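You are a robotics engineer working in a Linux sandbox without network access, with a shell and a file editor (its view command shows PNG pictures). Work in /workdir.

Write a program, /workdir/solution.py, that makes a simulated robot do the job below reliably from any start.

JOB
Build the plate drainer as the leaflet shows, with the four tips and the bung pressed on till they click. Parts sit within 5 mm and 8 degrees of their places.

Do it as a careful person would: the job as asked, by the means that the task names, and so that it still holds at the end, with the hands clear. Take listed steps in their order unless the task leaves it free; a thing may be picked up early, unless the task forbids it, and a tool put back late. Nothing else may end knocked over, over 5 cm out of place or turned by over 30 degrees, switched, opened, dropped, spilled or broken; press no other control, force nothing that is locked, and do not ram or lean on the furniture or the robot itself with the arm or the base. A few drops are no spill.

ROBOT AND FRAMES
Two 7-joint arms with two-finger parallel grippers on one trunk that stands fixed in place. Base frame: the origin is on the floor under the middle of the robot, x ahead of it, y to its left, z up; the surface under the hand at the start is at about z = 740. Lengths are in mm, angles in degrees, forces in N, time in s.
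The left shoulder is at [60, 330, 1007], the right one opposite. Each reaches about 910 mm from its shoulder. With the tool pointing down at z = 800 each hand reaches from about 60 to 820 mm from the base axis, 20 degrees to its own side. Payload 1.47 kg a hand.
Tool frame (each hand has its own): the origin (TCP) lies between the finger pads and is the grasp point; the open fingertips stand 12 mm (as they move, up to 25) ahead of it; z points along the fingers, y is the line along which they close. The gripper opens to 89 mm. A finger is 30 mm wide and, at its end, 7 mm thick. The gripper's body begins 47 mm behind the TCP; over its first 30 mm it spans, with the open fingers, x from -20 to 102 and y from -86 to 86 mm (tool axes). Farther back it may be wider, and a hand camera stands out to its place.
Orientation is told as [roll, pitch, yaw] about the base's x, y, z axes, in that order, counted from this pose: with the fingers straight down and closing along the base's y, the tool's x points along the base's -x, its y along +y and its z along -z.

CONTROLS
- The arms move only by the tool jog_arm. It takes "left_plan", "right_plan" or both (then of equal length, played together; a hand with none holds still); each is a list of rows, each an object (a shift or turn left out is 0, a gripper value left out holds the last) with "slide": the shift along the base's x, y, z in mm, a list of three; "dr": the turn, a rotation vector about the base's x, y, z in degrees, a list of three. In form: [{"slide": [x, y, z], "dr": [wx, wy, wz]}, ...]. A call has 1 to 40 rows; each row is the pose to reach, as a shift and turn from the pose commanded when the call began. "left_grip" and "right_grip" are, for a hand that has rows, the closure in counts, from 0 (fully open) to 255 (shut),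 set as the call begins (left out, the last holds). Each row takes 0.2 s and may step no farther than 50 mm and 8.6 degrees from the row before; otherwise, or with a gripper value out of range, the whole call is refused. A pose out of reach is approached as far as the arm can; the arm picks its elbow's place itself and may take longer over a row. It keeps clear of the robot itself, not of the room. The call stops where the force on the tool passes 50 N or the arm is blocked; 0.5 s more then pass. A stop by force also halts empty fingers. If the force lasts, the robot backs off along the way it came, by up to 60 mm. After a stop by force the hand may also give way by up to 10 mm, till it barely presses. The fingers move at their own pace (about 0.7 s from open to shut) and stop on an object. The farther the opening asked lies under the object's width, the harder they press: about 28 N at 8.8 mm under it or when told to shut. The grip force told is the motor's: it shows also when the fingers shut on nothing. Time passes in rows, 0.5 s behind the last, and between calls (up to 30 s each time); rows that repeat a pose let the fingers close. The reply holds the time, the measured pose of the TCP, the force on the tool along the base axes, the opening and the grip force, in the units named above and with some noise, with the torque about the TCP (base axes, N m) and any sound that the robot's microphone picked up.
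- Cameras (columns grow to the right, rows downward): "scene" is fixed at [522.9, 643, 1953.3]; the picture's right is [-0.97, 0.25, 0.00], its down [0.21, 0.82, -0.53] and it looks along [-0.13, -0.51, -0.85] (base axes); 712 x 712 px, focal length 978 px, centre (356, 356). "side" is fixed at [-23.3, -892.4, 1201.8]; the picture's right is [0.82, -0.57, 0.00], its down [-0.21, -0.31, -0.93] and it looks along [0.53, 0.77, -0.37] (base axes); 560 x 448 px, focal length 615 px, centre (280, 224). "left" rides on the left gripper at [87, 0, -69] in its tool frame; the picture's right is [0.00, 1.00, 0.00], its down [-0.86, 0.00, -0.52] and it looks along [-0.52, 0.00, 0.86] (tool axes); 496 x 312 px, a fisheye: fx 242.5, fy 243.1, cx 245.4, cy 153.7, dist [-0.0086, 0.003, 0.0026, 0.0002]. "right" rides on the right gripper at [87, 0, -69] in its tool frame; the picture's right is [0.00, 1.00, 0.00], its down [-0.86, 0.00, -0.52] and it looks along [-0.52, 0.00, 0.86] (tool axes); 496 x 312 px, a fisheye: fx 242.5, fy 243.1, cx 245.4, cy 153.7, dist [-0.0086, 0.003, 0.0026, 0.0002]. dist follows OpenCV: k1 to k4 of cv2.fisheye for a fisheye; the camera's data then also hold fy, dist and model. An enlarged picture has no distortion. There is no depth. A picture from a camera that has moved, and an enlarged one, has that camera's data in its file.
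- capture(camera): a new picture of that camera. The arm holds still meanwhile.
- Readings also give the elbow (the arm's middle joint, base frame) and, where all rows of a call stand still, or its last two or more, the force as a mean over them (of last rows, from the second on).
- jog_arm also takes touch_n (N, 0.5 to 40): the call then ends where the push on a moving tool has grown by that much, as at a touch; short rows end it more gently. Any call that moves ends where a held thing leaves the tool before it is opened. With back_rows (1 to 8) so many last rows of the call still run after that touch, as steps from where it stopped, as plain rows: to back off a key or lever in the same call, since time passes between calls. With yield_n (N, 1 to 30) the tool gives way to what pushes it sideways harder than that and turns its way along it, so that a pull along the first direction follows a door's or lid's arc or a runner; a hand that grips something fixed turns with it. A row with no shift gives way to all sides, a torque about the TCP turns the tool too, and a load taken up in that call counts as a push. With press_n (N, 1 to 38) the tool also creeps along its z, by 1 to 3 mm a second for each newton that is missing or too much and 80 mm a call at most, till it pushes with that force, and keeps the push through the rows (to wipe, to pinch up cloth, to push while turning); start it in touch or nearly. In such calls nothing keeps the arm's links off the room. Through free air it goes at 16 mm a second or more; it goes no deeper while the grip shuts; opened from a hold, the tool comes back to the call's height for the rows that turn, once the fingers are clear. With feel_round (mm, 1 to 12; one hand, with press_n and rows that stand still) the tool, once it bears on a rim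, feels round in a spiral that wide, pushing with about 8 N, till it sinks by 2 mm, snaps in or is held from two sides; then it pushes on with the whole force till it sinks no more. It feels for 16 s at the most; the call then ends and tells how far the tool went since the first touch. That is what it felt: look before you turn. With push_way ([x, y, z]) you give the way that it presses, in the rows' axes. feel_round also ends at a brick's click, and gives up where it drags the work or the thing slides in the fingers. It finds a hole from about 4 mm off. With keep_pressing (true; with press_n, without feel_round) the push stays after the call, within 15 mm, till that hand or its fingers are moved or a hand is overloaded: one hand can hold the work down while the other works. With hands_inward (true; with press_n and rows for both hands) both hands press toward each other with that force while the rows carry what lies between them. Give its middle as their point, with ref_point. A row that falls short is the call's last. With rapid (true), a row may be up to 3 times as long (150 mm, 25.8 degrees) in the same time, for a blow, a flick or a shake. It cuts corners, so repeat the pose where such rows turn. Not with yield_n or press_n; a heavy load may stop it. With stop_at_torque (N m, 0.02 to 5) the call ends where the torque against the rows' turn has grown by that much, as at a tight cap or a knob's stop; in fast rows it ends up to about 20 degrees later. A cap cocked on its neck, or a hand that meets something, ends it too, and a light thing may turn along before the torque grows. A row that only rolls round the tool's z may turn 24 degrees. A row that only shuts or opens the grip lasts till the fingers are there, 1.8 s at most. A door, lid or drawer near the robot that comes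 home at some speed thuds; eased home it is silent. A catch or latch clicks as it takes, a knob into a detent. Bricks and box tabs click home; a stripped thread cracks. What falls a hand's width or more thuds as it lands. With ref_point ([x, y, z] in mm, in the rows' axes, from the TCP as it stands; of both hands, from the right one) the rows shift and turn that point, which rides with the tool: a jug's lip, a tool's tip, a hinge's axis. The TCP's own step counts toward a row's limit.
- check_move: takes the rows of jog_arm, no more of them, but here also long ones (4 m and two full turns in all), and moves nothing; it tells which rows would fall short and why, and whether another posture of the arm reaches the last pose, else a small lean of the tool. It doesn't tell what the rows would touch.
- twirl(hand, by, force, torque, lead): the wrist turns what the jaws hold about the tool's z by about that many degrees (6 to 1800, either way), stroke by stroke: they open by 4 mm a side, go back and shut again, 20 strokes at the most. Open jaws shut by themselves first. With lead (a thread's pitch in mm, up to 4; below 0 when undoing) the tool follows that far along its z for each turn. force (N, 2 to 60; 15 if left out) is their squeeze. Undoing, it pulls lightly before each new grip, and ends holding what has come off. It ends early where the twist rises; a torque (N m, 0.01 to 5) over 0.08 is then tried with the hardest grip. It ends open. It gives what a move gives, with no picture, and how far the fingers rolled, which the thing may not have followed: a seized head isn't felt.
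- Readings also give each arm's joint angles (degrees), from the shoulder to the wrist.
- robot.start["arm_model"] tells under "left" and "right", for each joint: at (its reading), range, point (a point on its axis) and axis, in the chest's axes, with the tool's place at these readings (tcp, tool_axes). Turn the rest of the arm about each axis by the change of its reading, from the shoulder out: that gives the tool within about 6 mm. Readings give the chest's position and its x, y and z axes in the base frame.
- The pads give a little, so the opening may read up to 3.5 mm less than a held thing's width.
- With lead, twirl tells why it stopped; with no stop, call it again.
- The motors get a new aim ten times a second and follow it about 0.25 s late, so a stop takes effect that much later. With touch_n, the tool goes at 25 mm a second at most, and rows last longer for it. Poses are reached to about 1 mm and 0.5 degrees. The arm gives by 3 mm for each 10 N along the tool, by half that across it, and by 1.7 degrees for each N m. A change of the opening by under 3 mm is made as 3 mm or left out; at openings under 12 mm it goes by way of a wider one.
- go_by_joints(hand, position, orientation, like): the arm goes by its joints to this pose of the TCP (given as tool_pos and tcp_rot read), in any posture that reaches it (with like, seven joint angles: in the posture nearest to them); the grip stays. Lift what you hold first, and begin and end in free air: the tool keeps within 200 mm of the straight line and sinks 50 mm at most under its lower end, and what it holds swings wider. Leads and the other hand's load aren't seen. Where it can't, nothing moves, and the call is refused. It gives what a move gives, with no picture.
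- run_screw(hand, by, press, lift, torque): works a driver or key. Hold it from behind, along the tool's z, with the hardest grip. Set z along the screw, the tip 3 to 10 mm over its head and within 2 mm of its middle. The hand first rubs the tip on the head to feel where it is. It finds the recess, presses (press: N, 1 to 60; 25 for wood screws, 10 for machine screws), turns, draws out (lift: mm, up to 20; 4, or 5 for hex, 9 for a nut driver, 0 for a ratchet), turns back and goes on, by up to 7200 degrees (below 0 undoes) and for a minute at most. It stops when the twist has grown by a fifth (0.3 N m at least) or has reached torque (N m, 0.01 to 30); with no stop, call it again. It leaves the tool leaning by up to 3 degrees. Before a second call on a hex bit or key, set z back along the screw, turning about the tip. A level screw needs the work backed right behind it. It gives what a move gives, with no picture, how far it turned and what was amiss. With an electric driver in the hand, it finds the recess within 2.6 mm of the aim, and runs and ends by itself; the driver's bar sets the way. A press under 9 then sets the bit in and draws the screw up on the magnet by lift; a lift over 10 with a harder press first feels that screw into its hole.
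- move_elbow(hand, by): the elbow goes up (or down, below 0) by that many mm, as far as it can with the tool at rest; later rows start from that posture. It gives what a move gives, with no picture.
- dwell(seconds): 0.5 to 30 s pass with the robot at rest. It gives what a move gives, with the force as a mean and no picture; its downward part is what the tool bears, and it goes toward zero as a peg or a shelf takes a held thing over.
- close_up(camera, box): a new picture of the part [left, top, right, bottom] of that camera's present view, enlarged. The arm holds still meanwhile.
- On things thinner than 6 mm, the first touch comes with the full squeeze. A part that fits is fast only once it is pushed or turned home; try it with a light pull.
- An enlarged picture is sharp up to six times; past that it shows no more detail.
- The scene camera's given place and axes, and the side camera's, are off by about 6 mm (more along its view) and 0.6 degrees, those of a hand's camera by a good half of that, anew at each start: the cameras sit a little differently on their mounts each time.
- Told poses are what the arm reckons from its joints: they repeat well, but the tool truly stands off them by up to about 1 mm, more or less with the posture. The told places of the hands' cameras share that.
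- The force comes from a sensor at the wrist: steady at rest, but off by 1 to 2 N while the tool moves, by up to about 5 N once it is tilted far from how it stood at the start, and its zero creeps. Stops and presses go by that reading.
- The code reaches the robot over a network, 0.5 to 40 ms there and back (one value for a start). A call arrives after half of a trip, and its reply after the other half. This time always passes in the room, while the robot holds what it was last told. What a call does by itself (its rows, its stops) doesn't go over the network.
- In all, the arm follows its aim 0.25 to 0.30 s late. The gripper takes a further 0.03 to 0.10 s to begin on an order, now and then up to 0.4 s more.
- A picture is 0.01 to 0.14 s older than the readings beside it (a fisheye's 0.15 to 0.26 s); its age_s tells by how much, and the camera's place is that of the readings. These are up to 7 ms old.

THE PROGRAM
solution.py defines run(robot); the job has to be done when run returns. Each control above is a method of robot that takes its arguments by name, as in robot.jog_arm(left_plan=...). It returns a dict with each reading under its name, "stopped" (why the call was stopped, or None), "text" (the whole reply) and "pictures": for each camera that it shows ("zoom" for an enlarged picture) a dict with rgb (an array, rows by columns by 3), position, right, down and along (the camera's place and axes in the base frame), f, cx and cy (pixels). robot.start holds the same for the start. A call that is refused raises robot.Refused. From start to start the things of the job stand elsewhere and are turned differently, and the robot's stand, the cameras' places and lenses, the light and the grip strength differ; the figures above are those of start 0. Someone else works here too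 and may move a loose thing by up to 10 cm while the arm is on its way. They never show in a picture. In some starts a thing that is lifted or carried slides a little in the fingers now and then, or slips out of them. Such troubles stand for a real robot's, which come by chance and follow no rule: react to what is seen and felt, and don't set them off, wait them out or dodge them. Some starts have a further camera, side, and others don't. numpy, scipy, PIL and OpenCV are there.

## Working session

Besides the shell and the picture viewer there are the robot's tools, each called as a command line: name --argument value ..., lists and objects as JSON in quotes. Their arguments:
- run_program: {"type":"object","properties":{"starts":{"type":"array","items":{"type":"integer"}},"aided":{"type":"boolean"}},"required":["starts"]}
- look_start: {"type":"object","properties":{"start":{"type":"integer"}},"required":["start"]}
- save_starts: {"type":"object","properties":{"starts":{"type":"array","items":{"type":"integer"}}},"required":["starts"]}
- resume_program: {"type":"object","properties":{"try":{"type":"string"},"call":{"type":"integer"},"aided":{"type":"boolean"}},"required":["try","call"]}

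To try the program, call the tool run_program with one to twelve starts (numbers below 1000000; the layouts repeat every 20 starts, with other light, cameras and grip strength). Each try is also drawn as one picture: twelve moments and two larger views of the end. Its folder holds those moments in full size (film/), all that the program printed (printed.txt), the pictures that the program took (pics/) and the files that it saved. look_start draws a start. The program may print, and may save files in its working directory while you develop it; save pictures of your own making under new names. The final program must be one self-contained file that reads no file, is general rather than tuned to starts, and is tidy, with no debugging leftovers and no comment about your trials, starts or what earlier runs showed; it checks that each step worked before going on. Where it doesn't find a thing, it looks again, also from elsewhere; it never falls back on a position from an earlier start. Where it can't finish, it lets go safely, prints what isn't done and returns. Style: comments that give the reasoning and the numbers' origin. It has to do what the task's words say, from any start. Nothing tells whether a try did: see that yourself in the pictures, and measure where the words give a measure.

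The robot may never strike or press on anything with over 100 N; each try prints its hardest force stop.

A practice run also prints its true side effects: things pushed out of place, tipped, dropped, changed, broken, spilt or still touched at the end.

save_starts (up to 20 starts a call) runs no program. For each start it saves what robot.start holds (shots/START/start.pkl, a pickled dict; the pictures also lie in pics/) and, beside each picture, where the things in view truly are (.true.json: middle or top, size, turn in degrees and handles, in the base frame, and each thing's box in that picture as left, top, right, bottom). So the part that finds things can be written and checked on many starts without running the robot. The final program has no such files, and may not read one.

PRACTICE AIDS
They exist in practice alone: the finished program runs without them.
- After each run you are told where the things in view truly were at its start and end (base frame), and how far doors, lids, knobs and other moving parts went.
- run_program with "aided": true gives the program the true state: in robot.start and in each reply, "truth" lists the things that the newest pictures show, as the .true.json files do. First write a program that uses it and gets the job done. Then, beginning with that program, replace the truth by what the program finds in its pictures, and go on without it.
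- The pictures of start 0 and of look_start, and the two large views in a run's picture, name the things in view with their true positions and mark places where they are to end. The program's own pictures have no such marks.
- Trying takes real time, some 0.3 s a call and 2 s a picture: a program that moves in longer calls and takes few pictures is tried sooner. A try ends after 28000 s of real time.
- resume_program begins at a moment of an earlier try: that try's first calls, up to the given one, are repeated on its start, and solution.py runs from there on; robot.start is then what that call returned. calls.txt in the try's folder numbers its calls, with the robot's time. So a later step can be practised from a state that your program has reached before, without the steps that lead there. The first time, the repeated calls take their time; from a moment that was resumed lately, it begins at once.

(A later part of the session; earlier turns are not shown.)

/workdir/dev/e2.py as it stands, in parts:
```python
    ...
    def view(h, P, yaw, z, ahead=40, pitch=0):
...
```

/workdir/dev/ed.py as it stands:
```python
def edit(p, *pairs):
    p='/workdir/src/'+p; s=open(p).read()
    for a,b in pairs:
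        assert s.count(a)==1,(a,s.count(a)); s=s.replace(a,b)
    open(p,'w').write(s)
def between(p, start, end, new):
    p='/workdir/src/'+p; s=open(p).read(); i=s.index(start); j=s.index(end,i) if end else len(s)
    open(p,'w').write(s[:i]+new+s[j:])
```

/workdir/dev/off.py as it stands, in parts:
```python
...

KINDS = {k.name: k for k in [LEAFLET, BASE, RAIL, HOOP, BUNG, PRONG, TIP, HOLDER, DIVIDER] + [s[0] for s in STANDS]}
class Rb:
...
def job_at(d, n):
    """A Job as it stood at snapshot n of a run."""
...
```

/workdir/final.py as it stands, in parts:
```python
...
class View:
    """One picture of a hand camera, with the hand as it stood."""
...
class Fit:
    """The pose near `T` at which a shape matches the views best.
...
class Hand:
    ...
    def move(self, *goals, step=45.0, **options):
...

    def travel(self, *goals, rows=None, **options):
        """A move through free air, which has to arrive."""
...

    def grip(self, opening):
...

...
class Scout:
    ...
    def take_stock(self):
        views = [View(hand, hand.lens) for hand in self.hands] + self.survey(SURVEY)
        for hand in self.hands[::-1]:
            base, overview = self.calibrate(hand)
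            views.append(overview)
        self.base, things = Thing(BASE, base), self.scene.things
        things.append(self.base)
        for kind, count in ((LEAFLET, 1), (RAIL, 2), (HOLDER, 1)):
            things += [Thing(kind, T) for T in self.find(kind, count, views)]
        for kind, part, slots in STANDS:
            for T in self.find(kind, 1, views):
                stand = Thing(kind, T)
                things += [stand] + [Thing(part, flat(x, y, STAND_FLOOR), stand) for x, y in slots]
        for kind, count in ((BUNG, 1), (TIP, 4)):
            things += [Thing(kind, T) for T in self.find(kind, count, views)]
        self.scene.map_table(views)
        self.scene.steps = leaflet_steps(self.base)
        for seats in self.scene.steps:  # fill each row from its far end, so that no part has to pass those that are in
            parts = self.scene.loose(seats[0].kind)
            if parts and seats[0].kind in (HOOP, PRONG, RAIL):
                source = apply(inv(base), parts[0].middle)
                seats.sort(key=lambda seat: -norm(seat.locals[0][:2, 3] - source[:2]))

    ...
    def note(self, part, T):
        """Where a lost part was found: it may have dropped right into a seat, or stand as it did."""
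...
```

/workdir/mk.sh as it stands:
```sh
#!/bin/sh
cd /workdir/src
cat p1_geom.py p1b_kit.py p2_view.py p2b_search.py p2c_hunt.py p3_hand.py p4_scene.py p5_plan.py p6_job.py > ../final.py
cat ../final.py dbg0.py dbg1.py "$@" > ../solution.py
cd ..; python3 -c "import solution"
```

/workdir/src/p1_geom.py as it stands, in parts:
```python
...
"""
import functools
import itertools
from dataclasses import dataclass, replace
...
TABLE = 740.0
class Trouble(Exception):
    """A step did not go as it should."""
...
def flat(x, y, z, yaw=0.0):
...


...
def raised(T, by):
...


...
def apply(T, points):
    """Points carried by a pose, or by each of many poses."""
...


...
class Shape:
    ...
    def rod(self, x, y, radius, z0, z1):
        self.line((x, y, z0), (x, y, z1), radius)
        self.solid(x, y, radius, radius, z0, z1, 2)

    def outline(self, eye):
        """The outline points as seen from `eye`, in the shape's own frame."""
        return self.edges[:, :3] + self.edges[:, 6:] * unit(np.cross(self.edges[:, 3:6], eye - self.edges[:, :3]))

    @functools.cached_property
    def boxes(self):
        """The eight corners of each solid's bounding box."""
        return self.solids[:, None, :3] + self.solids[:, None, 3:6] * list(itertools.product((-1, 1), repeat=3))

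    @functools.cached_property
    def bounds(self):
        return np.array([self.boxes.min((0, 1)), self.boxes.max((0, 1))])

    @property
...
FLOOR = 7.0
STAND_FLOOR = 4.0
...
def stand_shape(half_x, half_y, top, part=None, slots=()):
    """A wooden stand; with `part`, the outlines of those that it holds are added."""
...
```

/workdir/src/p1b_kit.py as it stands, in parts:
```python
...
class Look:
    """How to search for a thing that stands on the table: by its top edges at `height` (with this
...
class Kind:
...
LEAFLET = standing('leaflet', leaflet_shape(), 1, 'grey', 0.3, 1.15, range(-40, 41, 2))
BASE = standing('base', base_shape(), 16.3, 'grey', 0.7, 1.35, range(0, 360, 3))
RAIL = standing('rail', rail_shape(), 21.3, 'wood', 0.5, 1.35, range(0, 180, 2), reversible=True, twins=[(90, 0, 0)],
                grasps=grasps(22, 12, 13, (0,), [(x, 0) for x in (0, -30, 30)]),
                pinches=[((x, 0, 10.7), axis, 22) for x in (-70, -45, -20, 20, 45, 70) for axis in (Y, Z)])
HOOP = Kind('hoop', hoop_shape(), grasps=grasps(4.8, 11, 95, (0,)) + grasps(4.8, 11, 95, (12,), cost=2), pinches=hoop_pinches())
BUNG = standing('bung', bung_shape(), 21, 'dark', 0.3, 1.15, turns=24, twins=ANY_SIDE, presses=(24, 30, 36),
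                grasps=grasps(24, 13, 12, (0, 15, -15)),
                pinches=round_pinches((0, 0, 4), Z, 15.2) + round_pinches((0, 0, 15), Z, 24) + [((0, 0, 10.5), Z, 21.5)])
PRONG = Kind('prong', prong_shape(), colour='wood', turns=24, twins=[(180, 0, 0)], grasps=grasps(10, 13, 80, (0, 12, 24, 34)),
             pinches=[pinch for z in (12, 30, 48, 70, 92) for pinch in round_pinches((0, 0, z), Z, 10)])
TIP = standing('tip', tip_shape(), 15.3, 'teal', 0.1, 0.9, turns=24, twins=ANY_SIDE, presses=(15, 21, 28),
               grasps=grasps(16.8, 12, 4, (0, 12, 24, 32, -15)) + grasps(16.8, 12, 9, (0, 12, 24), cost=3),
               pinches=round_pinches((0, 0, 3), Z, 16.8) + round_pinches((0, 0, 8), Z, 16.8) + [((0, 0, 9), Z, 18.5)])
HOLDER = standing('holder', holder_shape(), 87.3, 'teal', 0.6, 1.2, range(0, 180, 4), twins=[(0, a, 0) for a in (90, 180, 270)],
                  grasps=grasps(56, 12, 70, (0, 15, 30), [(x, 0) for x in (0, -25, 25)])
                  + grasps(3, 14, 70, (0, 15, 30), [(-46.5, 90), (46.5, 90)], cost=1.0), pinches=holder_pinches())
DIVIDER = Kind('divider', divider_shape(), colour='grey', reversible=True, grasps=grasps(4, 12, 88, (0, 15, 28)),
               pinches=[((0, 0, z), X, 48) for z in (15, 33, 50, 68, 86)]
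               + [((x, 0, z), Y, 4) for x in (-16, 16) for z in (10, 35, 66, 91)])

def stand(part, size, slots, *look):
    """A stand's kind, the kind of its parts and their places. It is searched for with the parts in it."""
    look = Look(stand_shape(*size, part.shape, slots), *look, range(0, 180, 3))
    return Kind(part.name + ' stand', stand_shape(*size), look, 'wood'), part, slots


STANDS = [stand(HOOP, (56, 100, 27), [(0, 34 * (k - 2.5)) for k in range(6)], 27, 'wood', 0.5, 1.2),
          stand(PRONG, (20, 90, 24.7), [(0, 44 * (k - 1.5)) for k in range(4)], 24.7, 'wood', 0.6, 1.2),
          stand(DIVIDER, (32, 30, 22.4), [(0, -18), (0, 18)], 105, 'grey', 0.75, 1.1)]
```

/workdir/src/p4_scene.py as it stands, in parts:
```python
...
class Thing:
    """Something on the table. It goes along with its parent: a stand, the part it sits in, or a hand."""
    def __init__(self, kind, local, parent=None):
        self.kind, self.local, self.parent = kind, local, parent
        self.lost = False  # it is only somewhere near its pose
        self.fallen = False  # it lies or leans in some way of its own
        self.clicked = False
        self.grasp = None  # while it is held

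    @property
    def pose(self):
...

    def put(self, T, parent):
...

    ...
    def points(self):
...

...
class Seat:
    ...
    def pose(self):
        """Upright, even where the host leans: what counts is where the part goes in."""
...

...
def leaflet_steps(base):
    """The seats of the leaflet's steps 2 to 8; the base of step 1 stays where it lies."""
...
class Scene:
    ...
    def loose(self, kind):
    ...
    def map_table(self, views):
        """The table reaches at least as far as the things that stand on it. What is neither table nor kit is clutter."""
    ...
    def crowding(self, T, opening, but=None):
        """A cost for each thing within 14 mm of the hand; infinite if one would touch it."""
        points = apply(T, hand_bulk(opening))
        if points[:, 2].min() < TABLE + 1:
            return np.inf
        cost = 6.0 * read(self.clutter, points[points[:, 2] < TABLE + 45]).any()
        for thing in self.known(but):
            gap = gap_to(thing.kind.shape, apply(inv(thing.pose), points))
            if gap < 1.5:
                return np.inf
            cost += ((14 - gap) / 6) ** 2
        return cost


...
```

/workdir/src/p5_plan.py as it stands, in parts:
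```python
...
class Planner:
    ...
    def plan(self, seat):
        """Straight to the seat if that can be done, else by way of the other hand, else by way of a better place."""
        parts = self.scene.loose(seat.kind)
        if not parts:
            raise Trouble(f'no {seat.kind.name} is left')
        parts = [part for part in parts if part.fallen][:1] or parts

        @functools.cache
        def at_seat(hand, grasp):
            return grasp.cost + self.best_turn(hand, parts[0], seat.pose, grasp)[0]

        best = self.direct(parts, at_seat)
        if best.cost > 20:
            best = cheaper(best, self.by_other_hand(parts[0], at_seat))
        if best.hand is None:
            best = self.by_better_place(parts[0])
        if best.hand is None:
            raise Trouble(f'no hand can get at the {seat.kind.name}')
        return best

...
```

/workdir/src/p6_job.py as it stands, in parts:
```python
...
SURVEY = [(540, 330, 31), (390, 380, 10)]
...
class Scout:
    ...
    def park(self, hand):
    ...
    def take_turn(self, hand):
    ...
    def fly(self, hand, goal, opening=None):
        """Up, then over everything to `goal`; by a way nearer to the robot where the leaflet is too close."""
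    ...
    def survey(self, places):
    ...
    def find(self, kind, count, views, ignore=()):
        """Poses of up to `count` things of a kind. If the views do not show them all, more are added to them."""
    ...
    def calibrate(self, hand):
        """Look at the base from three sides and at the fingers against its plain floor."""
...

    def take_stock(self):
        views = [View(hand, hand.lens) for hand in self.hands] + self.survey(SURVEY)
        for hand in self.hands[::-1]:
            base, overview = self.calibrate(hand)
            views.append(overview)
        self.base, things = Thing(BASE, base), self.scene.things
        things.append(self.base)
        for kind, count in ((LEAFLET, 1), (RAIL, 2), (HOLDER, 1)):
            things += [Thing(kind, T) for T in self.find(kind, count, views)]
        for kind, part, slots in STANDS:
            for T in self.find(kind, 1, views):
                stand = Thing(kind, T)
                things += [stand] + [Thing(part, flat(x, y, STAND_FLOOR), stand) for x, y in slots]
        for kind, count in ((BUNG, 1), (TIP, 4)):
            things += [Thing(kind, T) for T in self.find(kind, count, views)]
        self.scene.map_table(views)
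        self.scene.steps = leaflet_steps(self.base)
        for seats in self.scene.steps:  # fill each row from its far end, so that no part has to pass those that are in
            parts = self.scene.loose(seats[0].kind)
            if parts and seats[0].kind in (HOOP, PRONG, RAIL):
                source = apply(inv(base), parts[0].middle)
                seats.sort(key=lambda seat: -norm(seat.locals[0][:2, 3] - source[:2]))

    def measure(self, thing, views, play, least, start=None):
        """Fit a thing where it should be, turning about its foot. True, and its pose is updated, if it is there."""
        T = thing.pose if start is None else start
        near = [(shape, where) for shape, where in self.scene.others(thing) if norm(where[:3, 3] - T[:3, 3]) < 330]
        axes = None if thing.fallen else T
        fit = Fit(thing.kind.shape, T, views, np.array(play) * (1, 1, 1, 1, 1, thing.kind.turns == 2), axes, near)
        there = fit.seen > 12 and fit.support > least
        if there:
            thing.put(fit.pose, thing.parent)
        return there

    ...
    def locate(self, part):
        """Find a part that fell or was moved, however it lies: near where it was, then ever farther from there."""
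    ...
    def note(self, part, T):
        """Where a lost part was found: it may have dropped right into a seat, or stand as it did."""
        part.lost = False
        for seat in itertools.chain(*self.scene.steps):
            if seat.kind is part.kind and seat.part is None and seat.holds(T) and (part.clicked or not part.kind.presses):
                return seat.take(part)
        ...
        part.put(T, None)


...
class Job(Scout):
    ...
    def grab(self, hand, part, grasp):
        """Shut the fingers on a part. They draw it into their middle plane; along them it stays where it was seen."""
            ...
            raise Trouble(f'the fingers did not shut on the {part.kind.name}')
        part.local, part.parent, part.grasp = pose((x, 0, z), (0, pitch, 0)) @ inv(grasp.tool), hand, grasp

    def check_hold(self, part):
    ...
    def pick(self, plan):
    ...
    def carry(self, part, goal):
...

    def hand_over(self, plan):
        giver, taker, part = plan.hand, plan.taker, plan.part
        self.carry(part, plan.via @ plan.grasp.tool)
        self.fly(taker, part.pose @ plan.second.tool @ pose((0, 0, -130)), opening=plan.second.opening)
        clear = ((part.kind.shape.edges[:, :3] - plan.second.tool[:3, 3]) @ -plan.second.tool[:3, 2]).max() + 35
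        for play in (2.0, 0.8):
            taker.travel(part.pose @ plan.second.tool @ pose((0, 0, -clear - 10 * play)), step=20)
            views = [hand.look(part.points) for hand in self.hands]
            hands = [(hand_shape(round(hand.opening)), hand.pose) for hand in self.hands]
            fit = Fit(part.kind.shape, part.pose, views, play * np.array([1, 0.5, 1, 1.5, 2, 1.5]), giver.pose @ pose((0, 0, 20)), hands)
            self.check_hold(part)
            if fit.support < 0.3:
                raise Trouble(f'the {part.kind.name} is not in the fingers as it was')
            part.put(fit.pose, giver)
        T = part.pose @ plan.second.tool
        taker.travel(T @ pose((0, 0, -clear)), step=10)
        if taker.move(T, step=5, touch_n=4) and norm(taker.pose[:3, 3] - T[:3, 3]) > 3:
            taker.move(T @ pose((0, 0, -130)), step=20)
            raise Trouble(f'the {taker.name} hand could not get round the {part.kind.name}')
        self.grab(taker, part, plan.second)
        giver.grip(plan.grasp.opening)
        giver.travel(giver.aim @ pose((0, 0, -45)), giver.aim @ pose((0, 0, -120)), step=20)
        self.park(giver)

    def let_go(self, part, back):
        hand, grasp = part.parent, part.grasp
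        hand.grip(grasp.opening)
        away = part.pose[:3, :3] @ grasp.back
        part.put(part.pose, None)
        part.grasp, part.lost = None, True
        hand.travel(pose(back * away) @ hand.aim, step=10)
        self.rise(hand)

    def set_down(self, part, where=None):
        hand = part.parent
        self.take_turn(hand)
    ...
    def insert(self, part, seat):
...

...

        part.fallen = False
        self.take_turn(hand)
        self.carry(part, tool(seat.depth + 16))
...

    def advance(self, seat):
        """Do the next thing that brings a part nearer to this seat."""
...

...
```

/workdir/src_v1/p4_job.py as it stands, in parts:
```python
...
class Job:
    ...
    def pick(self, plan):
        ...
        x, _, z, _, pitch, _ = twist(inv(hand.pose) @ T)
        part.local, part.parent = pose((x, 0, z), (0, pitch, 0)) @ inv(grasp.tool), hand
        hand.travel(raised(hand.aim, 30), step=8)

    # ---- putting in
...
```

View /workdir/tmp/a.png

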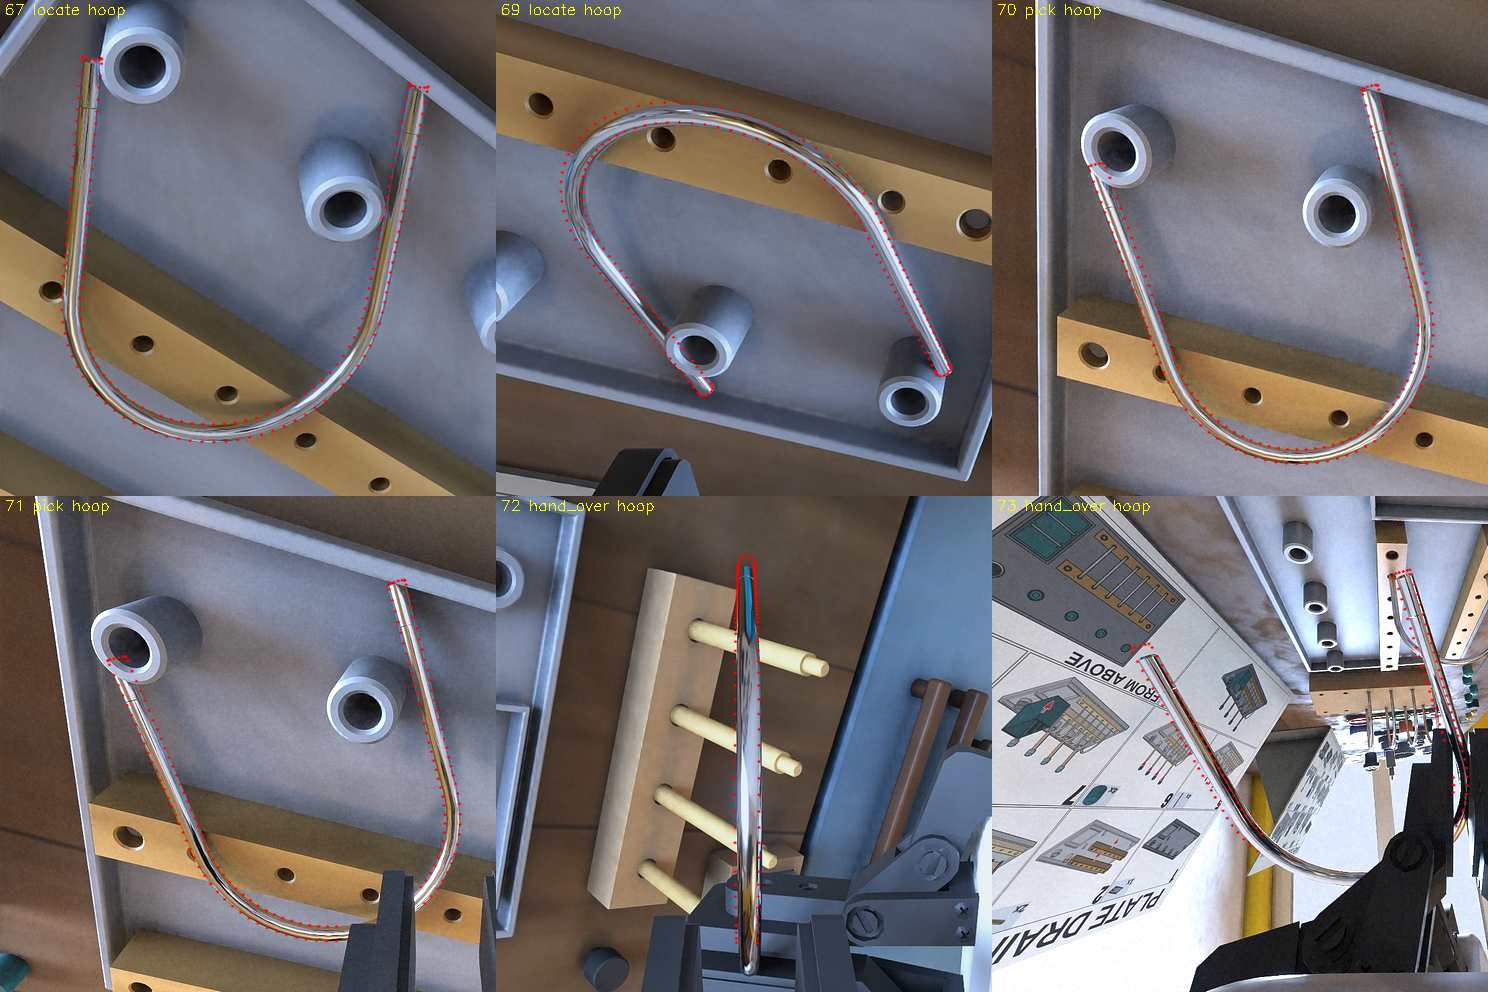

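```bash
cd /workdir; grep -nE "fit base|LOWER|== |stopped|heard" runs/017_start4/log.txt | cut -c1-60,150-330 | sed -n 1,200p | grep -vE "calibrate|== plan" | sed -n 16,70p; sed -n '/== pick rail t=213/,/== plan hoop t=243/p' runs/017_start4/log.txt | cut -c1-220
```

```text
77:     fit base [16] sup 0.86 n 777 [-3.2, 2.1, 2.8, -0.1, 
78:     fit base [18] sup 0.88 n 706 [-3.5, -0.6, 3.1, -0.5,
79:     fit base [14] sup 0.92 n 722 [-0.2, -0.1, -0.3, -0.0
80:     fit base [15] sup 0.88 n 957 [-0.2, 0.4, 0.4, 0.1, -
81:     fit base [16] sup 0.86 n 777 [0.3, 0.1, -0.3, -0.2, 
82:     fit base [18] sup 0.88 n 707 [0.1, -0.1, 0.1, -0.1, 
96:== pick rail t=78
107:== insert rail t=109
115:== locate rail t=117
144:== pick rail t=143
154:== insert rail t=152
157:     fit base [33] sup 0.90 n 357 [0.6, 0.4, 0.1, 0.0, -
160:     fit base [33, 34, 35] sup 0.88 n 689 [-0.1, -0.0, 0
165:   l t160.5 n11 [467.5, 53.2, 784.6] hd-88 ln1 miss [0.7: 3} ['stopped in row 11 (left hand): the force on the tool changed by as much as was asked; the ']
166:   LOWER touched True left 0.3 of 16.0
175:== pick rail t=165
186:== insert rail t=179
194:== locate rail t=186
223:== pick rail t=213
233:== insert rail t=222
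236:     fit base [48] sup 0.54 n 305 [-0.5, -2.0, -0.2, -0.
239:     fit base [48, 49, 50] sup 0.55 n 522 [-1.1, -1.3, 0
244:   r t228.2 n11 [380.1, 54.6, 802.7] hd92 ln5 miss [-2.1: 3} ['stopped in row 3 (right hand): the force on the tool changed by as much as was asked; the ']
245:   LOWER touched True left 17.0 of 16.0
246:   r t229.8 n10 [380.8, 56.3, 801.9] hd92 ln5 miss [-0.36} ['stopped in row 5 (right hand): the force on the tool changed by as much as was asked; the ']
247:   LOWER touched True left 16.2 of 16.0
248:   r t231.2 n10 [381.1, 54.2, 801.2] hd92 ln5 miss [-2.4} ['stopped in row 5 (right hand): the force on the tool changed by as much as was asked; the ']
249:   LOWER touched True left 15.5 of 16.0
252:     fit base [51] sup 0.78 n 325 [1.0, 1.3, 0.3, 0.1, -
255:     fit base [51, 52, 53] sup 0.79 n 574 [0.0, -0.1, 0.
260:   r t236.3 n11 [382.0, 54.1, 801.5] hd92 ln5 miss [-1.4 3} ['stopped in row 4 (right hand): the force on the tool changed by as much as was asked; the ']
261:   LOWER touched True left 16.4 of 16.0
262:   r t239.2 n10 [381.6, 54.0, 784.7] hd92 ln5 miss [-0.16} ['stopped in row 10 (right hand): the force on the tool changed by as much as was asked; the']
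263:   LOWER touched True left -0.4 of 16.0
272:== pick hoop t=243
282:== insert hoop t=256
286:     fit base [57] sup 0.88 n 645 [0.0, -0.9, 0.7, 0.0, 
298:   l t269.7 n12 [426.3, -22.9, 867.9] hd2 ln0 miss [-0.3'stopped in row 12 (left hand): the force on the tool changed by as much as was asked; the ']
299:   LOWER touched True left -0.3 of 22.0
308:== pick hoop t=273
317:== insert hoop t=281
324:== locate hoop t=288
352:== pick hoop t=312
364:== hand_over hoop t=330
373:== set_down hoop t=342
381:== locate hoop t=360
== pick rail t=213
   r t215.9 n10 [380.6, 47.6, 909.7] hd94 ln5 miss [0.5, -0.6, 0.5, 0.0, -0.1, -0.1] F [0.1, 0.4, -0.5] op 33.6 st425 el1292 j7 -40  
   look v046 right pick rail
     fit rail [46] sup 0.95 n 220 [-0.1, -0.3, 0.4, -0.0, 0.2, 0.1]
   r t217.4 n4 [380.9, 46.9, 833.0] hd94 ln5 miss [0.0, -0.1, 0.1, -0.1, -0.1, -0.2] F [0.7, 0.2, -0.6] op 33.6 st404 el1274 j7 -32  
   look v047 right pick rail
     fit rail [47] sup 0.96 n 220 [-0.1, -0.0, 0.4, -0.0, -0.2, -0.1]
   r t218.6 n3 [381.3, 46.9, 812.4] hd94 ln5 miss [-0.2, 0.3, 0.3, -0.1, 0.1, -0.1] F [0.2, 0.3, -0.2] op 33.6 st402 el1267 j7 -30  
   r t220.4 n6 [382.0, 48.2, 793.8] hd94 ln5 miss [-0.3, 0.4, -0.5, -0.1, 0.1, -0.1] F [0.5, 0.2, -0.5] op 33.6 st401 el1259 j7 -28 {'touch_n': 3} 
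   r t221.5 n2 [381.8, 48.2, 793.9] hd94 ln5 miss [-0.1, 0.0, -0.3, -0.1, 0.1, 0.1] F [-0.2, 0.1, -0.1] op 21.9 st401 el1259 j7 -28  
== insert rail t=222
   r t224.2 n8 [383.7, 50.6, 816.4] hd92 ln0 miss [0.3, 0.4, 0.1, 0.2, -0.0, 0.5] F [0.4, 0.1, -4.4] op 21.9 st428 el1260 j7 -27  
   look v048 right insert rail
     fit base [48] sup 0.54 n 305 [-0.5, -2.0, -0.2, -0.0, 0.1, -0.5]
   look v049 right insert rail
   look v050 right insert rail
     fit base [48, 49, 50] sup 0.55 n 522 [-1.1, -1.3, 0.5, -0.0, -0.0, -0.4]
     fit rail [49, 50] sup 0.64 n 219 [-0.9, 0.0, -0.9, -0.0, 2.8, -0.0]
     fit rail [49, 50] sup 0.96 n 218 [-0.7, 0.1, 0.7, -0.3, 5.0, -0.0]
   r t225.8 n3 [381.0, 55.1, 811.0] hd92 ln5 miss [-0.0, 0.5, -1.3, -0.0, -0.3, 0.1] F [0.5, 0.1, -1.2] op 21.9 st447 el1251 j7 -23  
   r t226.9 n3 [380.6, 55.2, 803.6] hd92 ln5 miss [0.3, 0.1, 1.0, -0.0, -0.3, 0.1] F [0.6, 0.4, -1.1] op 21.9 st446 el1248 j7 -22  
   r t228.2 n11 [380.1, 54.6, 802.7] hd92 ln5 miss [-2.1, -0.5, -19.9, -0.1, -0.1, 0.0] F [0.3, 0.7, -1.1] op 21.9 st444 el1249 j7 -22 {'touch_n': 3} ['stopped in row 3 (right hand): the force on the tool changed by as m
   LOWER touched True left 17.0 of 16.0
   r t229.8 n10 [380.8, 56.3, 801.9] hd92 ln5 miss [-0.3, 0.2, -19.3, 0.0, -0.0, 0.0] F [0.3, 0.3, -0.6] op 21.9 st446 el1248 j7 -22 {'touch_n': 6} ['stopped in row 5 (right hand): the force on the tool changed by as muc
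   LOWER touched True left 16.2 of 16.0
   r t231.2 n10 [381.1, 54.2, 801.2] hd92 ln5 miss [-2.4, 0.4, -18.4, 0.0, 0.1, -0.1] F [1.1, 0.1, 0.1] op 21.9 st444 el1248 j7 -23 {'touch_n': 6} ['stopped in row 5 (right hand): the force on the tool changed by as much
   LOWER touched True left 15.5 of 16.0
   r t232.3 n3 [380.0, 55.2, 817.5] hd92 ln5 miss [0.2, -0.5, 0.1, 0.1, 0.1, -0.1] F [0.6, -0.2, -1.1] op 21.9 st446 el1254 j7 -24  
   look v051 right insert rail
     fit base [51] sup 0.78 n 325 [1.0, 1.3, 0.3, 0.1, -0.1, 0.1]
   look v052 right insert rail
   look v053 right insert rail
     fit base [51, 52, 53] sup 0.79 n 574 [0.0, -0.1, 0.2, 0.1, -0.0, -0.0]
     fit rail [52, 53] sup 0.95 n 219 [0.0, -0.0, 0.0, 0.0, -0.1, 0.0]
     fit rail [52, 53] sup 0.95 n 219 [0.0, -0.0, 0.0, 0.0, -0.1, 0.0]
   r t234.0 n3 [381.2, 53.6, 808.7] hd92 ln5 miss [-0.2, -0.6, 0.5, -0.2, 0.2, -0.0] F [0.3, 0.2, -0.9] op 21.9 st442 el1252 j7 -23  
   r t235.0 n2 [381.2, 53.8, 804.2] hd92 ln5 miss [-0.1, -0.6, -0.0, -0.2, 0.2, -0.0] F [0.2, 0.4, -0.9] op 21.9 st442 el1250 j7 -23  
   r t236.3 n11 [382.0, 54.1, 801.5] hd92 ln5 miss [-1.4, 0.2, -19.3, 0.2, -0.1, -0.0] F [0.3, 0.2, -0.8] op 21.9 st445 el1248 j7 -23 {'touch_n': 3} ['stopped in row 4 (right hand): the force on the tool changed by as mu
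   LOWER touched True left 16.4 of 16.0
   r t239.2 n10 [381.6, 54.0, 784.7] hd92 ln5 miss [-0.1, -0.2, -2.6, -0.3, 0.0, 0.1] F [0.6, 0.2, -0.9] op 21.9 st441 el1243 j7 -21 {'touch_n': 6} ['stopped in row 10 (right hand): the force on the tool changed by as mu
   LOWER touched True left -0.4 of 16.0
   r t240.3 n2 [381.6, 53.9, 784.6] hd92 ln4 miss [-0.1, -0.0, 0.1, 0.4, 0.3, -0.1] F [0.4, 0.3, -0.6] op 33.6 st441 el1243 j7 -22  
   r t241.9 n5 [381.3, 53.5, 814.1] hd92 ln4 miss [-0.2, -0.4, 0.6, 0.2, 0.1, -0.1] F [0.4, 0.1, -0.6] op 33.6 st444 el1254 j7 -24  
   r t243.4 n5 [381.3, 53.3, 910.3] hd92 ln4 miss [-0.3, -0.2, -0.1, 0.1, 0.2, -0.0] F [0.4, 0.4, -0.6] op 33.6 st465 el1279 j7 -31  
   look v054 right insert rail
     fit rail [54] sup 0.97 n 214 [-0.6, 0.0, -0.2, -0.0, 0.0, -0.0]
== plan hoop t=243
```

```bash
cd /workdir; cat > tmp/e1.py <<'EOF'
import sys; sys.path.insert(0,'dev')
from ed import *
edit('p4_scene.py',
("""        self.grasp = None  # while it is held
""","""        self.grasp = None  # while it is held
        self.tries = 0  # to put it in, since it was grasped
"""),
("points[:, 2].min() < TABLE + 1:","points[:, 2].min() < TABLE + 0.5:"))
edit('p1_geom.py',
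('''    @functools.cached_property
    def boxes(self):''','''    def underside(self, T):
        """The outline points of the shape at `T`, those of round rods at their lowest."""
        slope = self.edges[:, 3:6] @ T[2, :3]
        return apply(T, self.edges[:, :3]) - np.outer(abs(self.edges[:, 6]) * np.sqrt(abs(1 - slope ** 2)), (0, 0, 1))

    @functools.cached_property
    def boxes(self):'''))
between('p6_job.py',"    def take_stock(self):","    def measure(self, thing",'''    def take_stock(self):
        views = [View(hand, hand.lens) for hand in self.hands] + self.survey(SURVEY)
        for hand in self.hands[::-1]:
            base, overview = self.calibrate(hand)
            views.append(overview)
        self.base = Thing(BASE, base)
        self.scene.things, self.scene.steps = [self.base], leaflet_steps(self.base)
        self.find_missing(views)
        for seats in self.scene.steps:  # fill each row from its far end, so that no part has to pass those that are in
            parts = self.scene.loose(seats[0].kind)
            if parts and seats[0].kind in (HOOP, PRONG, RAIL):
                source = apply(inv(base), parts[0].middle)
                seats.sort(key=lambda seat: -norm(seat.locals[0][:2, 3] - source[:2]))

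    def find_missing(self, views):
        """Search for all of the kit that is not known yet: big things first, as they hide the small ones."""
        for kind, count, part, slots in KIT:
            missing = count - sum(thing.kind is kind for thing in self.scene.things)
            for T in self.find(kind, missing, views) if missing else ():
                thing = Thing(kind, T)
                self.scene.things += [thing] + [Thing(part, flat(x, y, STAND_FLOOR), thing) for x, y in slots]
        self.scene.map_table(views)

''')
edit('p6_job.py',
('''        part.lost = False
        for seat in itertools.chain(*self.scene.steps):
            if seat.kind is part.kind and seat.part''','''        part.lost, points = False, part.kind.shape.underside(T)
        floor = TABLE + FLOOR * (abs(apply(inv(self.base.pose), points)[:, :2]) < BASE.shape.bounds[1, :2]).all(1)
        T = raised(T, np.clip((floor - points[:, 2]).max(), 0, 3))  # its height is what looks from above tell worst
        for seat in itertools.chain(*self.scene.steps):
            if seat.kind is part.kind and seat.part'''),
("""        part.local, part.parent, part.grasp = pose((x, 0, z), (0, pitch, 0)) @ inv(grasp.tool), hand, grasp
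""","""        part.local, part.parent = pose((x, 0, z), (0, pitch, 0)) @ inv(grasp.tool), hand
        part.grasp, part.tries = grasp, 0
"""),
("        part.fallen = False\n        self.take_turn(hand)","        part.fallen, part.tries = False, part.tries + 1\n        self.take_turn(hand)"))
between('p6_job.py',"    def hand_over(self, plan):","    def let_go(",'''    def hand_over(self, plan):
        giver, taker, part = plan.hand, plan.taker, plan.part
        self.carry(part, plan.via @ plan.grasp.tool)

        def tool(back):
            return part.pose @ plan.second.tool @ pose((0, 0, -back))

        clear = -apply(inv(plan.second.tool), part.kind.shape.edges[:, :3])[:, 2].min() + 35
        self.fly(taker, tool(130), opening=plan.second.opening)
        try:
            for play in (2.0, 0.8):
                taker.travel(tool(clear + 10 * play), step=20)
                self.measure_between(part, play)
            taker.travel(tool(clear), step=10)
            if taker.move(tool(0), step=5, touch_n=4) and norm(taker.pose[:3, 3] - tool(0)[:3, 3]) > 3:
                raise Trouble(f'the {taker.name} hand could not get round the {part.kind.name}')
            self.grab(taker, part, plan.second)
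        except Trouble:
            taker.move(tool(130), step=20)
            raise
        giver.grip(plan.grasp.opening)
        giver.travel(giver.aim @ pose((0, 0, -45)), giver.aim @ pose((0, 0, -120)), step=20)
        self.park(giver)

    def measure_between(self, part, play):
        """Fit a part that is held out, in the pictures of both hands."""
        views = [hand.look(part.points) for hand in self.hands]
        fit = Fit(part.kind.shape, part.pose, views, play * np.array([1, 0.5, 1, 1.5, 2, 1.5]),
                  part.parent.pose @ pose((0, 0, 20)), [(view.gripper, view.tool) for view in views])
        self.check_hold(part)
        if fit.support < 0.3:
            raise Trouble(f'the {part.kind.name} is not in the fingers as it was')
        part.put(fit.pose, part.parent)

''')
between('p6_job.py',"    def advance(self, seat):",None,'''    def held(self):
        """The part that is in a hand, if any. One that has slipped out is lost from now on."""
        for part in self.scene.things:
            if part.grasp and part.parent.opening < part.grasp.width / 2:
                part.put(part.pose, None)
                part.grasp, part.lost = None, True
        return next((part for part in self.scene.things if part.grasp), None)

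    def advance(self, seat):
        """Do the next thing that brings a part nearer to this seat."""
        held, lost = self.held(), [thing for thing in self.scene.things if thing.lost]
        if held and (held.fallen or held.tries > 1):
            self.set_down(held)
        elif held:
            self.insert(held, seat)
        elif lost:
            self.locate(lost[0])
        elif not self.scene.loose(seat.kind):
            self.find_missing(self.survey(SURVEY))
            if not self.scene.loose(seat.kind):
                raise Trouble(f'a {seat.kind.name} was not found')
        else:
            plan = self.planner.plan(seat)
            self.pick(plan)
            if plan.taker:
                self.hand_over(plan)
            if plan.taker or plan.via is None:
                self.insert(plan.part, seat)
            else:
                self.set_down(plan.part, plan.via)

    def open_seats(self):
        return [seat for seat in itertools.chain(*self.scene.steps) if seat.part is None]

    def build(self):
        """Fill the seats in order. A part that drops takes two or three steps more, so 20 are ample for one seat."""
        steps = collections.Counter()
        while seats := self.open_seats():
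            steps[seats[0]] += 1
            if steps[seats[0]] > 20:
                raise Trouble(f'the {seats[0].kind.name} could not be put in')
            try:
                self.advance(seats[0])
            except Trouble as trouble:
                print(f'Trying again: {str(trouble)[:90]}.')

    def withdraw(self):
        """Set down what is still held and take both hands away."""
        with contextlib.suppress(Trouble):
            if part := self.held():
                self.set_down(part)
        for hand in self.hands:
            with contextlib.suppress(Trouble):
                self.park(hand)


def run(robot):
    job = Job(robot)
    try:
        job.take_stock()
        job.build()
        print('The plate drainer is built.')
    except Trouble as trouble:
        missing = collections.Counter(seat.kind.name for seat in job.open_seats())
        print(f'Stopped: {trouble}. Not put in:', ', '.join(f'{n} x {name}' for name, n in missing.items()) or 'all parts')
    job.withdraw()
''')
edit('p1_geom.py',("import functools\n","import collections\nimport contextlib\nimport functools\n"))
edit('p5_plan.py',("""        if not parts:
            raise Trouble(f'no {seat.kind.name} is left')
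""",""))
between('p1b_kit.py',"def stand(part, size",None,'''def stand(part, size, slots, *look):
    """A stand is searched for with its parts in it."""
    look = Look(stand_shape(*size, part.shape, slots), *look, range(0, 180, 3))
    return Kind(part.name + ' stand', stand_shape(*size), look, 'wood'), 1, part, slots


# What stands on the table beside the base: its kind and number, and the parts that it holds with their places.
KIT = [(LEAFLET, 1, None, ()), (RAIL, 2, None, ()), (HOLDER, 1, None, ()),
       stand(HOOP, (56, 100, 27), [(0, 34 * (k - 2.5)) for k in range(6)], 27, 'wood', 0.5, 1.2),
       stand(PRONG, (20, 90, 24.7), [(0, 44 * (k - 1.5)) for k in range(4)], 24.7, 'wood', 0.6, 1.2),
       stand(DIVIDER, (32, 30, 22.4), [(0, -18), (0, 18)], 105, 'grey', 0.75, 1.1),
       (BUNG, 1, None, ()), (TIP, 4, None, ())]
''')
EOF
python3 tmp/e1.py; grep -ln "STANDS" src/*.py dev/*.py tmp/*.py; sed -i 's/\[s\[0\] for s in STANDS\]/[s[0] for s in KIT if s[2]]/' src/dbg1.py dev/off.py dev/sf.py; ./mk.sh; cat tmp/v2.py | head -30; cat dev/mock.py | head -60
```

```text
src/dbg1.py
dev/off.py
dev/sf.py
tmp/u5.py
tmp/u6.py
tmp/u7.py
import sys; sys.path.insert(0,'dev')
from mock import *
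st=int(sys.argv[1]); j=scene_job(st); m=mock(j); t=time.time()
im=np.clip((j.scene.terrain()-740)*1.5+40,0,255).astype(np.uint8); im=cv2.cvtColor(im,cv2.COLOR_GRAY2BGR); im[...,2]=np.clip(im[...,2]+20*j.scene.risk(),0,255); im=cv2.resize(im,None,fx=2,fy=2)
carry=j.carry
def c(part,goal):
    n=len(m.rows); loc=part.local; carry(part,goal); R=np.array([T@loc for _,T,_ in m.rows[n:]]); P=R[:,:3,3]
    cv2.polylines(im,[((P[:,:2]-GRID[0,0])/CELL*2).astype(np.int32)],False,[int(x) for x in np.random.randint(80,255,3)],1,cv2.LINE_AA)
    print(part.kind.name,len(P),'z',np.round(P[::4,2]-740).astype(int).tolist())
j.carry=c
j.build(); print(time.time()-t); cv2.imwrite('tmp/a.png',np.transpose(im,(1,0,2))[::-1,::-1])
"""A robot that moves perfectly and an eye that is always right: to try the logic without the simulator."""
import sys; sys.path.insert(0,'/workdir/dev'); sys.path.insert(0,'/workdir/tmp')
import off
from off import *
from u7 import scene_job
class Mock(Rb):
    def __init__(s, job): s.job, s.st, s.rows, s.width = job, job.hands[0].state, [], {}
    def jog_arm(s, **o):
        for h in s.job.hands:
            if h.name + '_plan' not in o: continue
            P = o[h.name + '_plan']; assert 1 <= len(P) <= 40, len(P)
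            T0 = prev = h.aim
            for r in P:
                T = pose(T0[:3, 3] + r['slide']); T[:3, :3] = pose(turn=r['dr'])[:3, :3] @ T0[:3, :3]
                d = twist(inv(prev) @ T); assert norm(d[:3]) <= 50 and norm(d[3:]) <= 8.6, d
                prev = T; s.rows.append((h, T, s.job.scene.held_by(h)))
                if s.watch: s.watch(h, T)
            s.st[h.name + '_tool_pos'] = T[:3, 3]; s.st[h.name + '_tcp_rot'] = Rotation.from_matrix(T[:3, :3] * (-1, 1, -1)).as_euler('xyz', degrees=True)
            s.st[h.name + '_joint angles'] = [0] * 6 + [h.roll(T) * h.roll_sign]
            if h.name + '_grip' in o: s.st[h.name + '_opening'] = 89.3 * (1 - o[h.name + '_grip'] / 255) or s.width[h]
        return dict(stopped=None, text='snap')
    watch = None
    def check_move(s, **o): return dict(text='ok')
    def capture(s, camera): return dict(pictures={camera: s.job.hands[0].lens})
    def close_up(s, camera, box): return dict(pictures={'zoom': s.job.hands[0].lens})
class FakeFit:
    def __init__(s, shape, T, views, play, axes=None, others=()): s.pose, s.support, s.seen = T, 0.9, 99
def mock(j):
    m = Mock(j)
    for h in j.hands: h.robot = m
    off.Fit = FakeFit; off.shift_over_hole = lambda *a: np.zeros(3)
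    grab = j.grab
    def g(hand, part, grasp): m.width[hand] = grasp.width; return grab(hand, part, grasp)
    j.grab = g
    def locate(part): j.circle(part.middle, 4); j.note(part, part.pose)
    j.locate = locate
    return m
```

```bash
cd /workdir; grep -n "STANDS" tmp/u7.py; sed -i 's/for kind, part, slots in STANDS/for kind, _, part, slots in KIT[3:6]/; s/for kind,part,slots in STANDS/for kind,_,part,slots in KIT[3:6]/' tmp/u7.py; grep -n "STANDS\|KIT" tmp/u7.py; python3 tmp/v2.py 3 | tail -3; python3 - <<'EOF'
import sys; sys.path.insert(0,'/workdir/dev')
from off import *
for d,n in (('runs/017_start1',4),):
    j,S=job_at(d,n); p=[t for t in j.scene.things if t.fallen][0]; j.note(p,p.pose); print(p.middle)
    pl=j.planner.plan(j.open_seats()[0]); print(pl.cost, pl.hand.name, pl.taker is not None)
EOF
```

```text
9:        for k,part,slots in STANDS:
9:        for k,part,slots in STANDS:
[605.31 247.91 742.84]
7.841260331200592 left TrueTraceback (most recent call last):
  File "/workdir/tmp/v2.py", line 3, in <module>
    st=int(sys.argv[1]); j=scene_job(st); m=mock(j); t=time.time()
                           ~~~~~~~~~^^^^
  File "/workdir/tmp/u7.py", line 9, in scene_job
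    for k,part,slots in STANDS:
                        ^^^^^^
NameError: name 'STANDS' is not defined
```

```bash
cd /workdir; sed -i 's/for k,part,slots in STANDS/for k,_,part,slots in KIT[3:6]/' tmp/u7.py; python3 tmp/v2.py 3 | tail -3; ./mk.sh
```

```text
divider 20 z [15, 37, 40, 101, 110]
divider 20 z [15, 37, 40, 101, 110]
8.858588933944702
```

run_program --starts '[0,2,5,6]'

```text
start 0: the program ran to its end; ended at 688 s after 519 calls; force stops 0; side effects: none; picture: runs/018_start0/film.png
truly, at the start (base frame, mm): drip base middle [445.0, -97.0, 754.0], turned -85.0 degrees; hoop rail middle [281.0, 15.0, 751.0], turned -87.0 degrees; hoop rail middle [266.0, -236.0, 751.0], turned 107.0 degrees; plate hoop middle [333.0, 203.0, 798.0], turned -5.0 degrees; plate hoop middle [366.0, 201.0, 798.0], turned -5.0 degrees; plate hoop middle [400.0, 198.0, 798.0], turned -5.0 degrees; plate hoop middle [434.0, 195.0, 798.0], turned -5.0 degrees; plate hoop middle [468.0, 192.0, 798.0], turned -5.0 degrees; plate hoop middle [502.0, 190.0, 798.0], turned -5.0 degrees; glass prong middle [387.0, -320.0, 801.0], turned -88.0 degrees; glass prong middle [431.0, -319.0, 801.0], turned -88.0 degrees; glass prong middle [474.0, -317.0, 801.0], turned -88.0 degrees; glass prong middle [518.0, -316.0, 801.0], turned -88.0 degrees; cutlery holder middle [628.0, -349.0, 784.0], turned -64.0 degrees; cutlery divider middle [447.0, -400.0, 795.0], turned -93.0 degrees; cutlery divider middle [483.0, -402.0, 795.0], turned -93.0 degrees
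truly, at the end (base frame, mm): drip base middle [445.0, -97.0, 754.0], turned -85.0 degrees; hoop rail middle [445.0, -59.0, 758.0], turned -85.0 degrees; hoop rail middle [361.0, -65.0, 758.0], turned 95.0 degrees; plate hoop middle [401.0, -47.0, 801.0], turned -85.0 degrees; plate hoop middle [399.0, -19.0, 801.0], turned -85.0 degrees; plate hoop middle [397.0, 13.0, 801.0], turned -85.0 degrees; plate hoop middle [404.0, -77.0, 801.0], turned 94.0 degrees; plate hoop middle [407.0, -107.0, 801.0], turned 94.0 degrees; plate hoop middle [409.0, -139.0, 801.0], turned 95.0 degrees; glass prong middle [518.0, -151.0, 804.0], turned -71.0 degrees; glass prong middle [513.0, -88.0, 804.0], turned -55.0 degrees; glass prong middle [508.0, -24.0, 804.0], turned -55.0 degrees; glass prong middle [502.0, 40.0, 804.0], turned -55.0 degrees; cutlery holder middle [419.0, -216.0, 791.0], turned -85.0 degrees; cutlery divider middle [404.0, -218.0, 802.0], turned 95.0 degrees; cutlery divider middle [434.0, -216.0, 802.0], turned -85.0 degrees
Trying again: the right arm cannot take the divider in that way.
The plate drainer is built.

start 2: the program ran to its end; ended at 688 s after 490 calls; force stops 0; side effects: none; picture: runs/018_start2/film.png
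truly, at the start (base frame, mm): drip base middle [583.0, -93.0, 754.0], turned -89.0 degrees; hoop rail middle [379.0, 16.0, 751.0], turned -93.0 degrees; hoop rail middle [354.0, -247.0, 751.0], turned -107.0 degrees; plate hoop middle [468.0, 151.0, 798.0], turned 7.0 degrees; plate hoop middle [502.0, 155.0, 798.0], turned 7.0 degrees; plate hoop middle [536.0, 159.0, 798.0], turned 7.0 degrees; plate hoop middle [570.0, 163.0, 798.0], turned 7.0 degrees; plate hoop middle [603.0, 167.0, 798.0], turned 7.0 degrees; plate hoop middle [637.0, 171.0, 798.0], turned 7.0 degrees; glass prong middle [502.0, -312.0, 801.0], turned -88.0 degrees; glass prong middle [546.0, -311.0, 801.0], turned -88.0 degrees; glass prong middle [590.0, -310.0, 801.0], turned -88.0 degrees; glass prong middle [634.0, -308.0, 801.0], turned -88.0 degrees; cutlery holder middle [744.0, -403.0, 784.0], turned -177.0 degrees; cutlery divider middle [458.0, -408.0, 795.0], turned -75.0 degrees; cutlery divider middle [493.0, -399.0, 795.0], turned -75.0 degrees
truly, at the end (base frame, mm): drip base middle [583.0, -93.0, 754.0], turned -89.0 degrees; hoop rail middle [585.0, -54.0, 758.0], turned -89.0 degrees; hoop rail middle [501.0, -55.0, 758.0], turned -89.0 degrees; plate hoop middle [544.0, -128.0, 801.0], turned -89.0 degrees; plate hoop middle [543.0, -100.0, 801.0], turned 91.0 degrees; plate hoop middle [544.0, -68.0, 801.0], turned 91.0 degrees; plate hoop middle [543.0, -40.0, 801.0], turned 91.0 degrees; plate hoop middle [543.0, -10.0, 801.0], turned 91.0 degrees; plate hoop middle [542.0, 20.0, 801.0], turned 91.0 degrees; glass prong middle [652.0, -152.0, 804.0], turned -74.0 degrees; glass prong middle [651.0, -88.0, 804.0], turned -109.0 degrees; glass prong middle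 [650.0, -24.0, 804.0], turned -59.0 degrees; glass prong middle [650.0, 40.0, 804.0], turned -59.0 degrees; cutlery holder middle [549.0, -210.0, 791.0], turned -89.0 degrees; cutlery divider middle [534.0, -211.0, 802.0], turned 91.0 degrees; cutlery divider middle [564.0, -210.0, 802.0], turned 91.0 degrees
The plate drainer is built.

start 5: the program ran to its end; ended at 915 s after 634 calls; force stops 0; side effects: none; picture: runs/018_start5/film.png
truly, at the start (base frame, mm): drip base middle [610.0, -20.0, 754.0], turned -79.0 degrees; hoop rail middle [436.0, 87.0, 751.0], turned -89.0 degrees; hoop rail middle [393.0, -202.0, 751.0], turned -76.0 degrees; plate hoop middle [508.0, 230.0, 798.0], turned 0.0 degrees; plate hoop middle [542.0, 230.0, 798.0], turned 0.0 degrees; plate hoop middle [576.0, 230.0, 798.0], turned 0.0 degrees; plate hoop middle [610.0, 230.0, 798.0], turned 0.0 degrees; plate hoop middle [644.0, 230.0, 798.0], turned 0.0 degrees; plate hoop middle [678.0, 230.0, 798.0], turned 0.0 degrees; glass prong middle [528.0, -244.0, 801.0], turned -86.0 degrees; glass prong middle [572.0, -241.0, 801.0], turned -86.0 degrees; glass prong middle [616.0, -238.0, 801.0], turned -86.0 degrees; glass prong middle [660.0, -235.0, 801.0], turned -86.0 degrees; cutlery holder middle [659.0, -352.0, 784.0], turned 177.0 degrees; cutlery divider middle [488.0, -351.0, 795.0], turned -70.0 degrees; cutlery divider middle [522.0, -339.0, 795.0], turned -70.0 degrees
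truly, at the end (base frame, mm): drip base middle [610.0, -20.0, 754.0], turned -79.0 degrees; hoop rail middle [605.0, 18.0, 758.0], turned -79.0 degrees; hoop rail middle [523.0, 2.0, 758.0], turned -79.0 degrees; plate hoop middle [579.0, -64.0, 801.0], turned 101.0 degrees; plate hoop middle [572.0, -35.0, 801.0], turned 101.0 degrees; plate hoop middle [567.0, -5.0, 801.0], turned 101.0 degrees; plate hoop middle [561.0, 24.0, 801.0], turned 101.0 degrees; plate hoop middle [555.0, 54.0, 801.0], turned 101.0 degrees; plate hoop middle [550.0, 83.0, 801.0], turned 101.0 degrees; glass prong middle [652.0, 122.0, 804.0], turned -94.0 degrees; glass prong middle [689.0, -66.0, 804.0], turned -69.0 degrees; glass prong middle [676.0, -4.0, 804.0], turned -64.0 degrees; glass prong middle [664.0, 60.0, 804.0], turned -64.0 degrees; cutlery holder middle [659.0, -352.0, 784.0], turned 177.0 degrees; cutlery divider middle [488.0, -351.0, 795.0], turned -70.0 degrees; cutlery divider middle [522.0, -339.0, 795.0], turned -70.0 degrees
Trying again: the tip is not in the fingers as it was.
Trying again: no hand can get at the tip.
Trying again: no hand can get at the tip.
Trying again: no hand can get at the tip.
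Trying again: no hand can get at the tip.
Trying again: no hand can get at the tip.
Trying again: no hand can get at the tip.
Trying again: no hand can get at the tip.
Trying again: no hand can get at the tip.
Trying again: no hand can get at the tip.
Trying again: no hand can get at the tip.
Trying again: no hand can get at the tip.
Trying again: no hand can get at the tip.
Trying again: no hand can get at the tip.
Trying again: no hand can get at the tip.
Trying again: no hand can get at the tip.
Trying again: no hand can get at the tip.
Trying again: no hand can get at the tip.
Stopped: the tip could not be put in. Not put in: 1 x tip, 1 x holder, 2 x divider

start 6: the program ran to its end; ended at 668 s after 484 calls; force stops 0; side effects: none; picture: runs/018_start6/film.png
truly, at the start (base frame, mm): drip base middle [467.0, -6.0, 754.0], turned -92.0 degrees; hoop rail middle [323.0, 86.0, 751.0], turned -88.0 degrees; hoop rail middle [314.0, -157.0, 751.0], turned -84.0 degrees; plate hoop middle [408.0, 230.0, 798.0], turned 0.0 degrees; plate hoop middle [442.0, 230.0, 798.0], turned 0.0 degrees; plate hoop middle [476.0, 230.0, 798.0], turned 0.0 degrees; plate hoop middle [510.0, 230.0, 798.0], turned 0.0 degrees; plate hoop middle [544.0, 230.0, 798.0], turned 0.0 degrees; plate hoop middle [578.0, 230.0, 798.0], turned 0.0 degrees; glass prong middle [518.0, -207.0, 801.0], turned -93.0 degrees; glass prong middle [562.0, -209.0, 801.0], turned -93.0 degrees; glass prong middle [606.0, -212.0, 801.0], turned -93.0 degrees; glass prong middle [650.0, -214.0, 801.0], turned -93.0 degrees; cutlery holder middle [618.0, -345.0, 784.0], turned 86.0 degrees; cutlery divider middle [456.0, -336.0, 795.0], turned -56.0 degrees; cutlery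 divider middle [486.0, -316.0, 795.0], turned -56.0 degrees
truly, at the end (base frame, mm): drip base middle [467.0, -6.0, 754.0], turned -92.0 degrees; hoop rail middle [387.0, 36.0, 758.0], turned -92.0 degrees; hoop rail middle [470.0, 33.0, 758.0], turned -92.0 degrees; plate hoop middle [432.0, 109.0, 801.0], turned 88.0 degrees; plate hoop middle [430.0, 80.0, 801.0], turned 88.0 degrees; plate hoop middle [430.0, 49.0, 801.0], turned 88.0 degrees; plate hoop middle [428.0, 20.0, 801.0], turned 88.0 degrees; plate hoop middle [427.0, -11.0, 801.0], turned 88.0 degrees; plate hoop middle [425.0, -40.0, 801.0], turned 88.0 degrees; glass prong middle [540.0, 124.0, 804.0], turned -63.0 degrees; glass prong middle [532.0, -69.0, 804.0], turned -78.0 degrees; glass prong middle [535.0, -5.0, 804.0], turned -77.0 degrees; glass prong middle [538.0, 59.0, 804.0], turned -62.0 degrees; cutlery holder middle [426.0, -121.0, 791.0], turned 88.0 degrees; cutlery divider middle [411.0, -121.0, 802.0], turned 88.0 degrees; cutlery divider middle [442.0, -122.0, 802.0], turned 88.0 degrees
The plate drainer is built.
```

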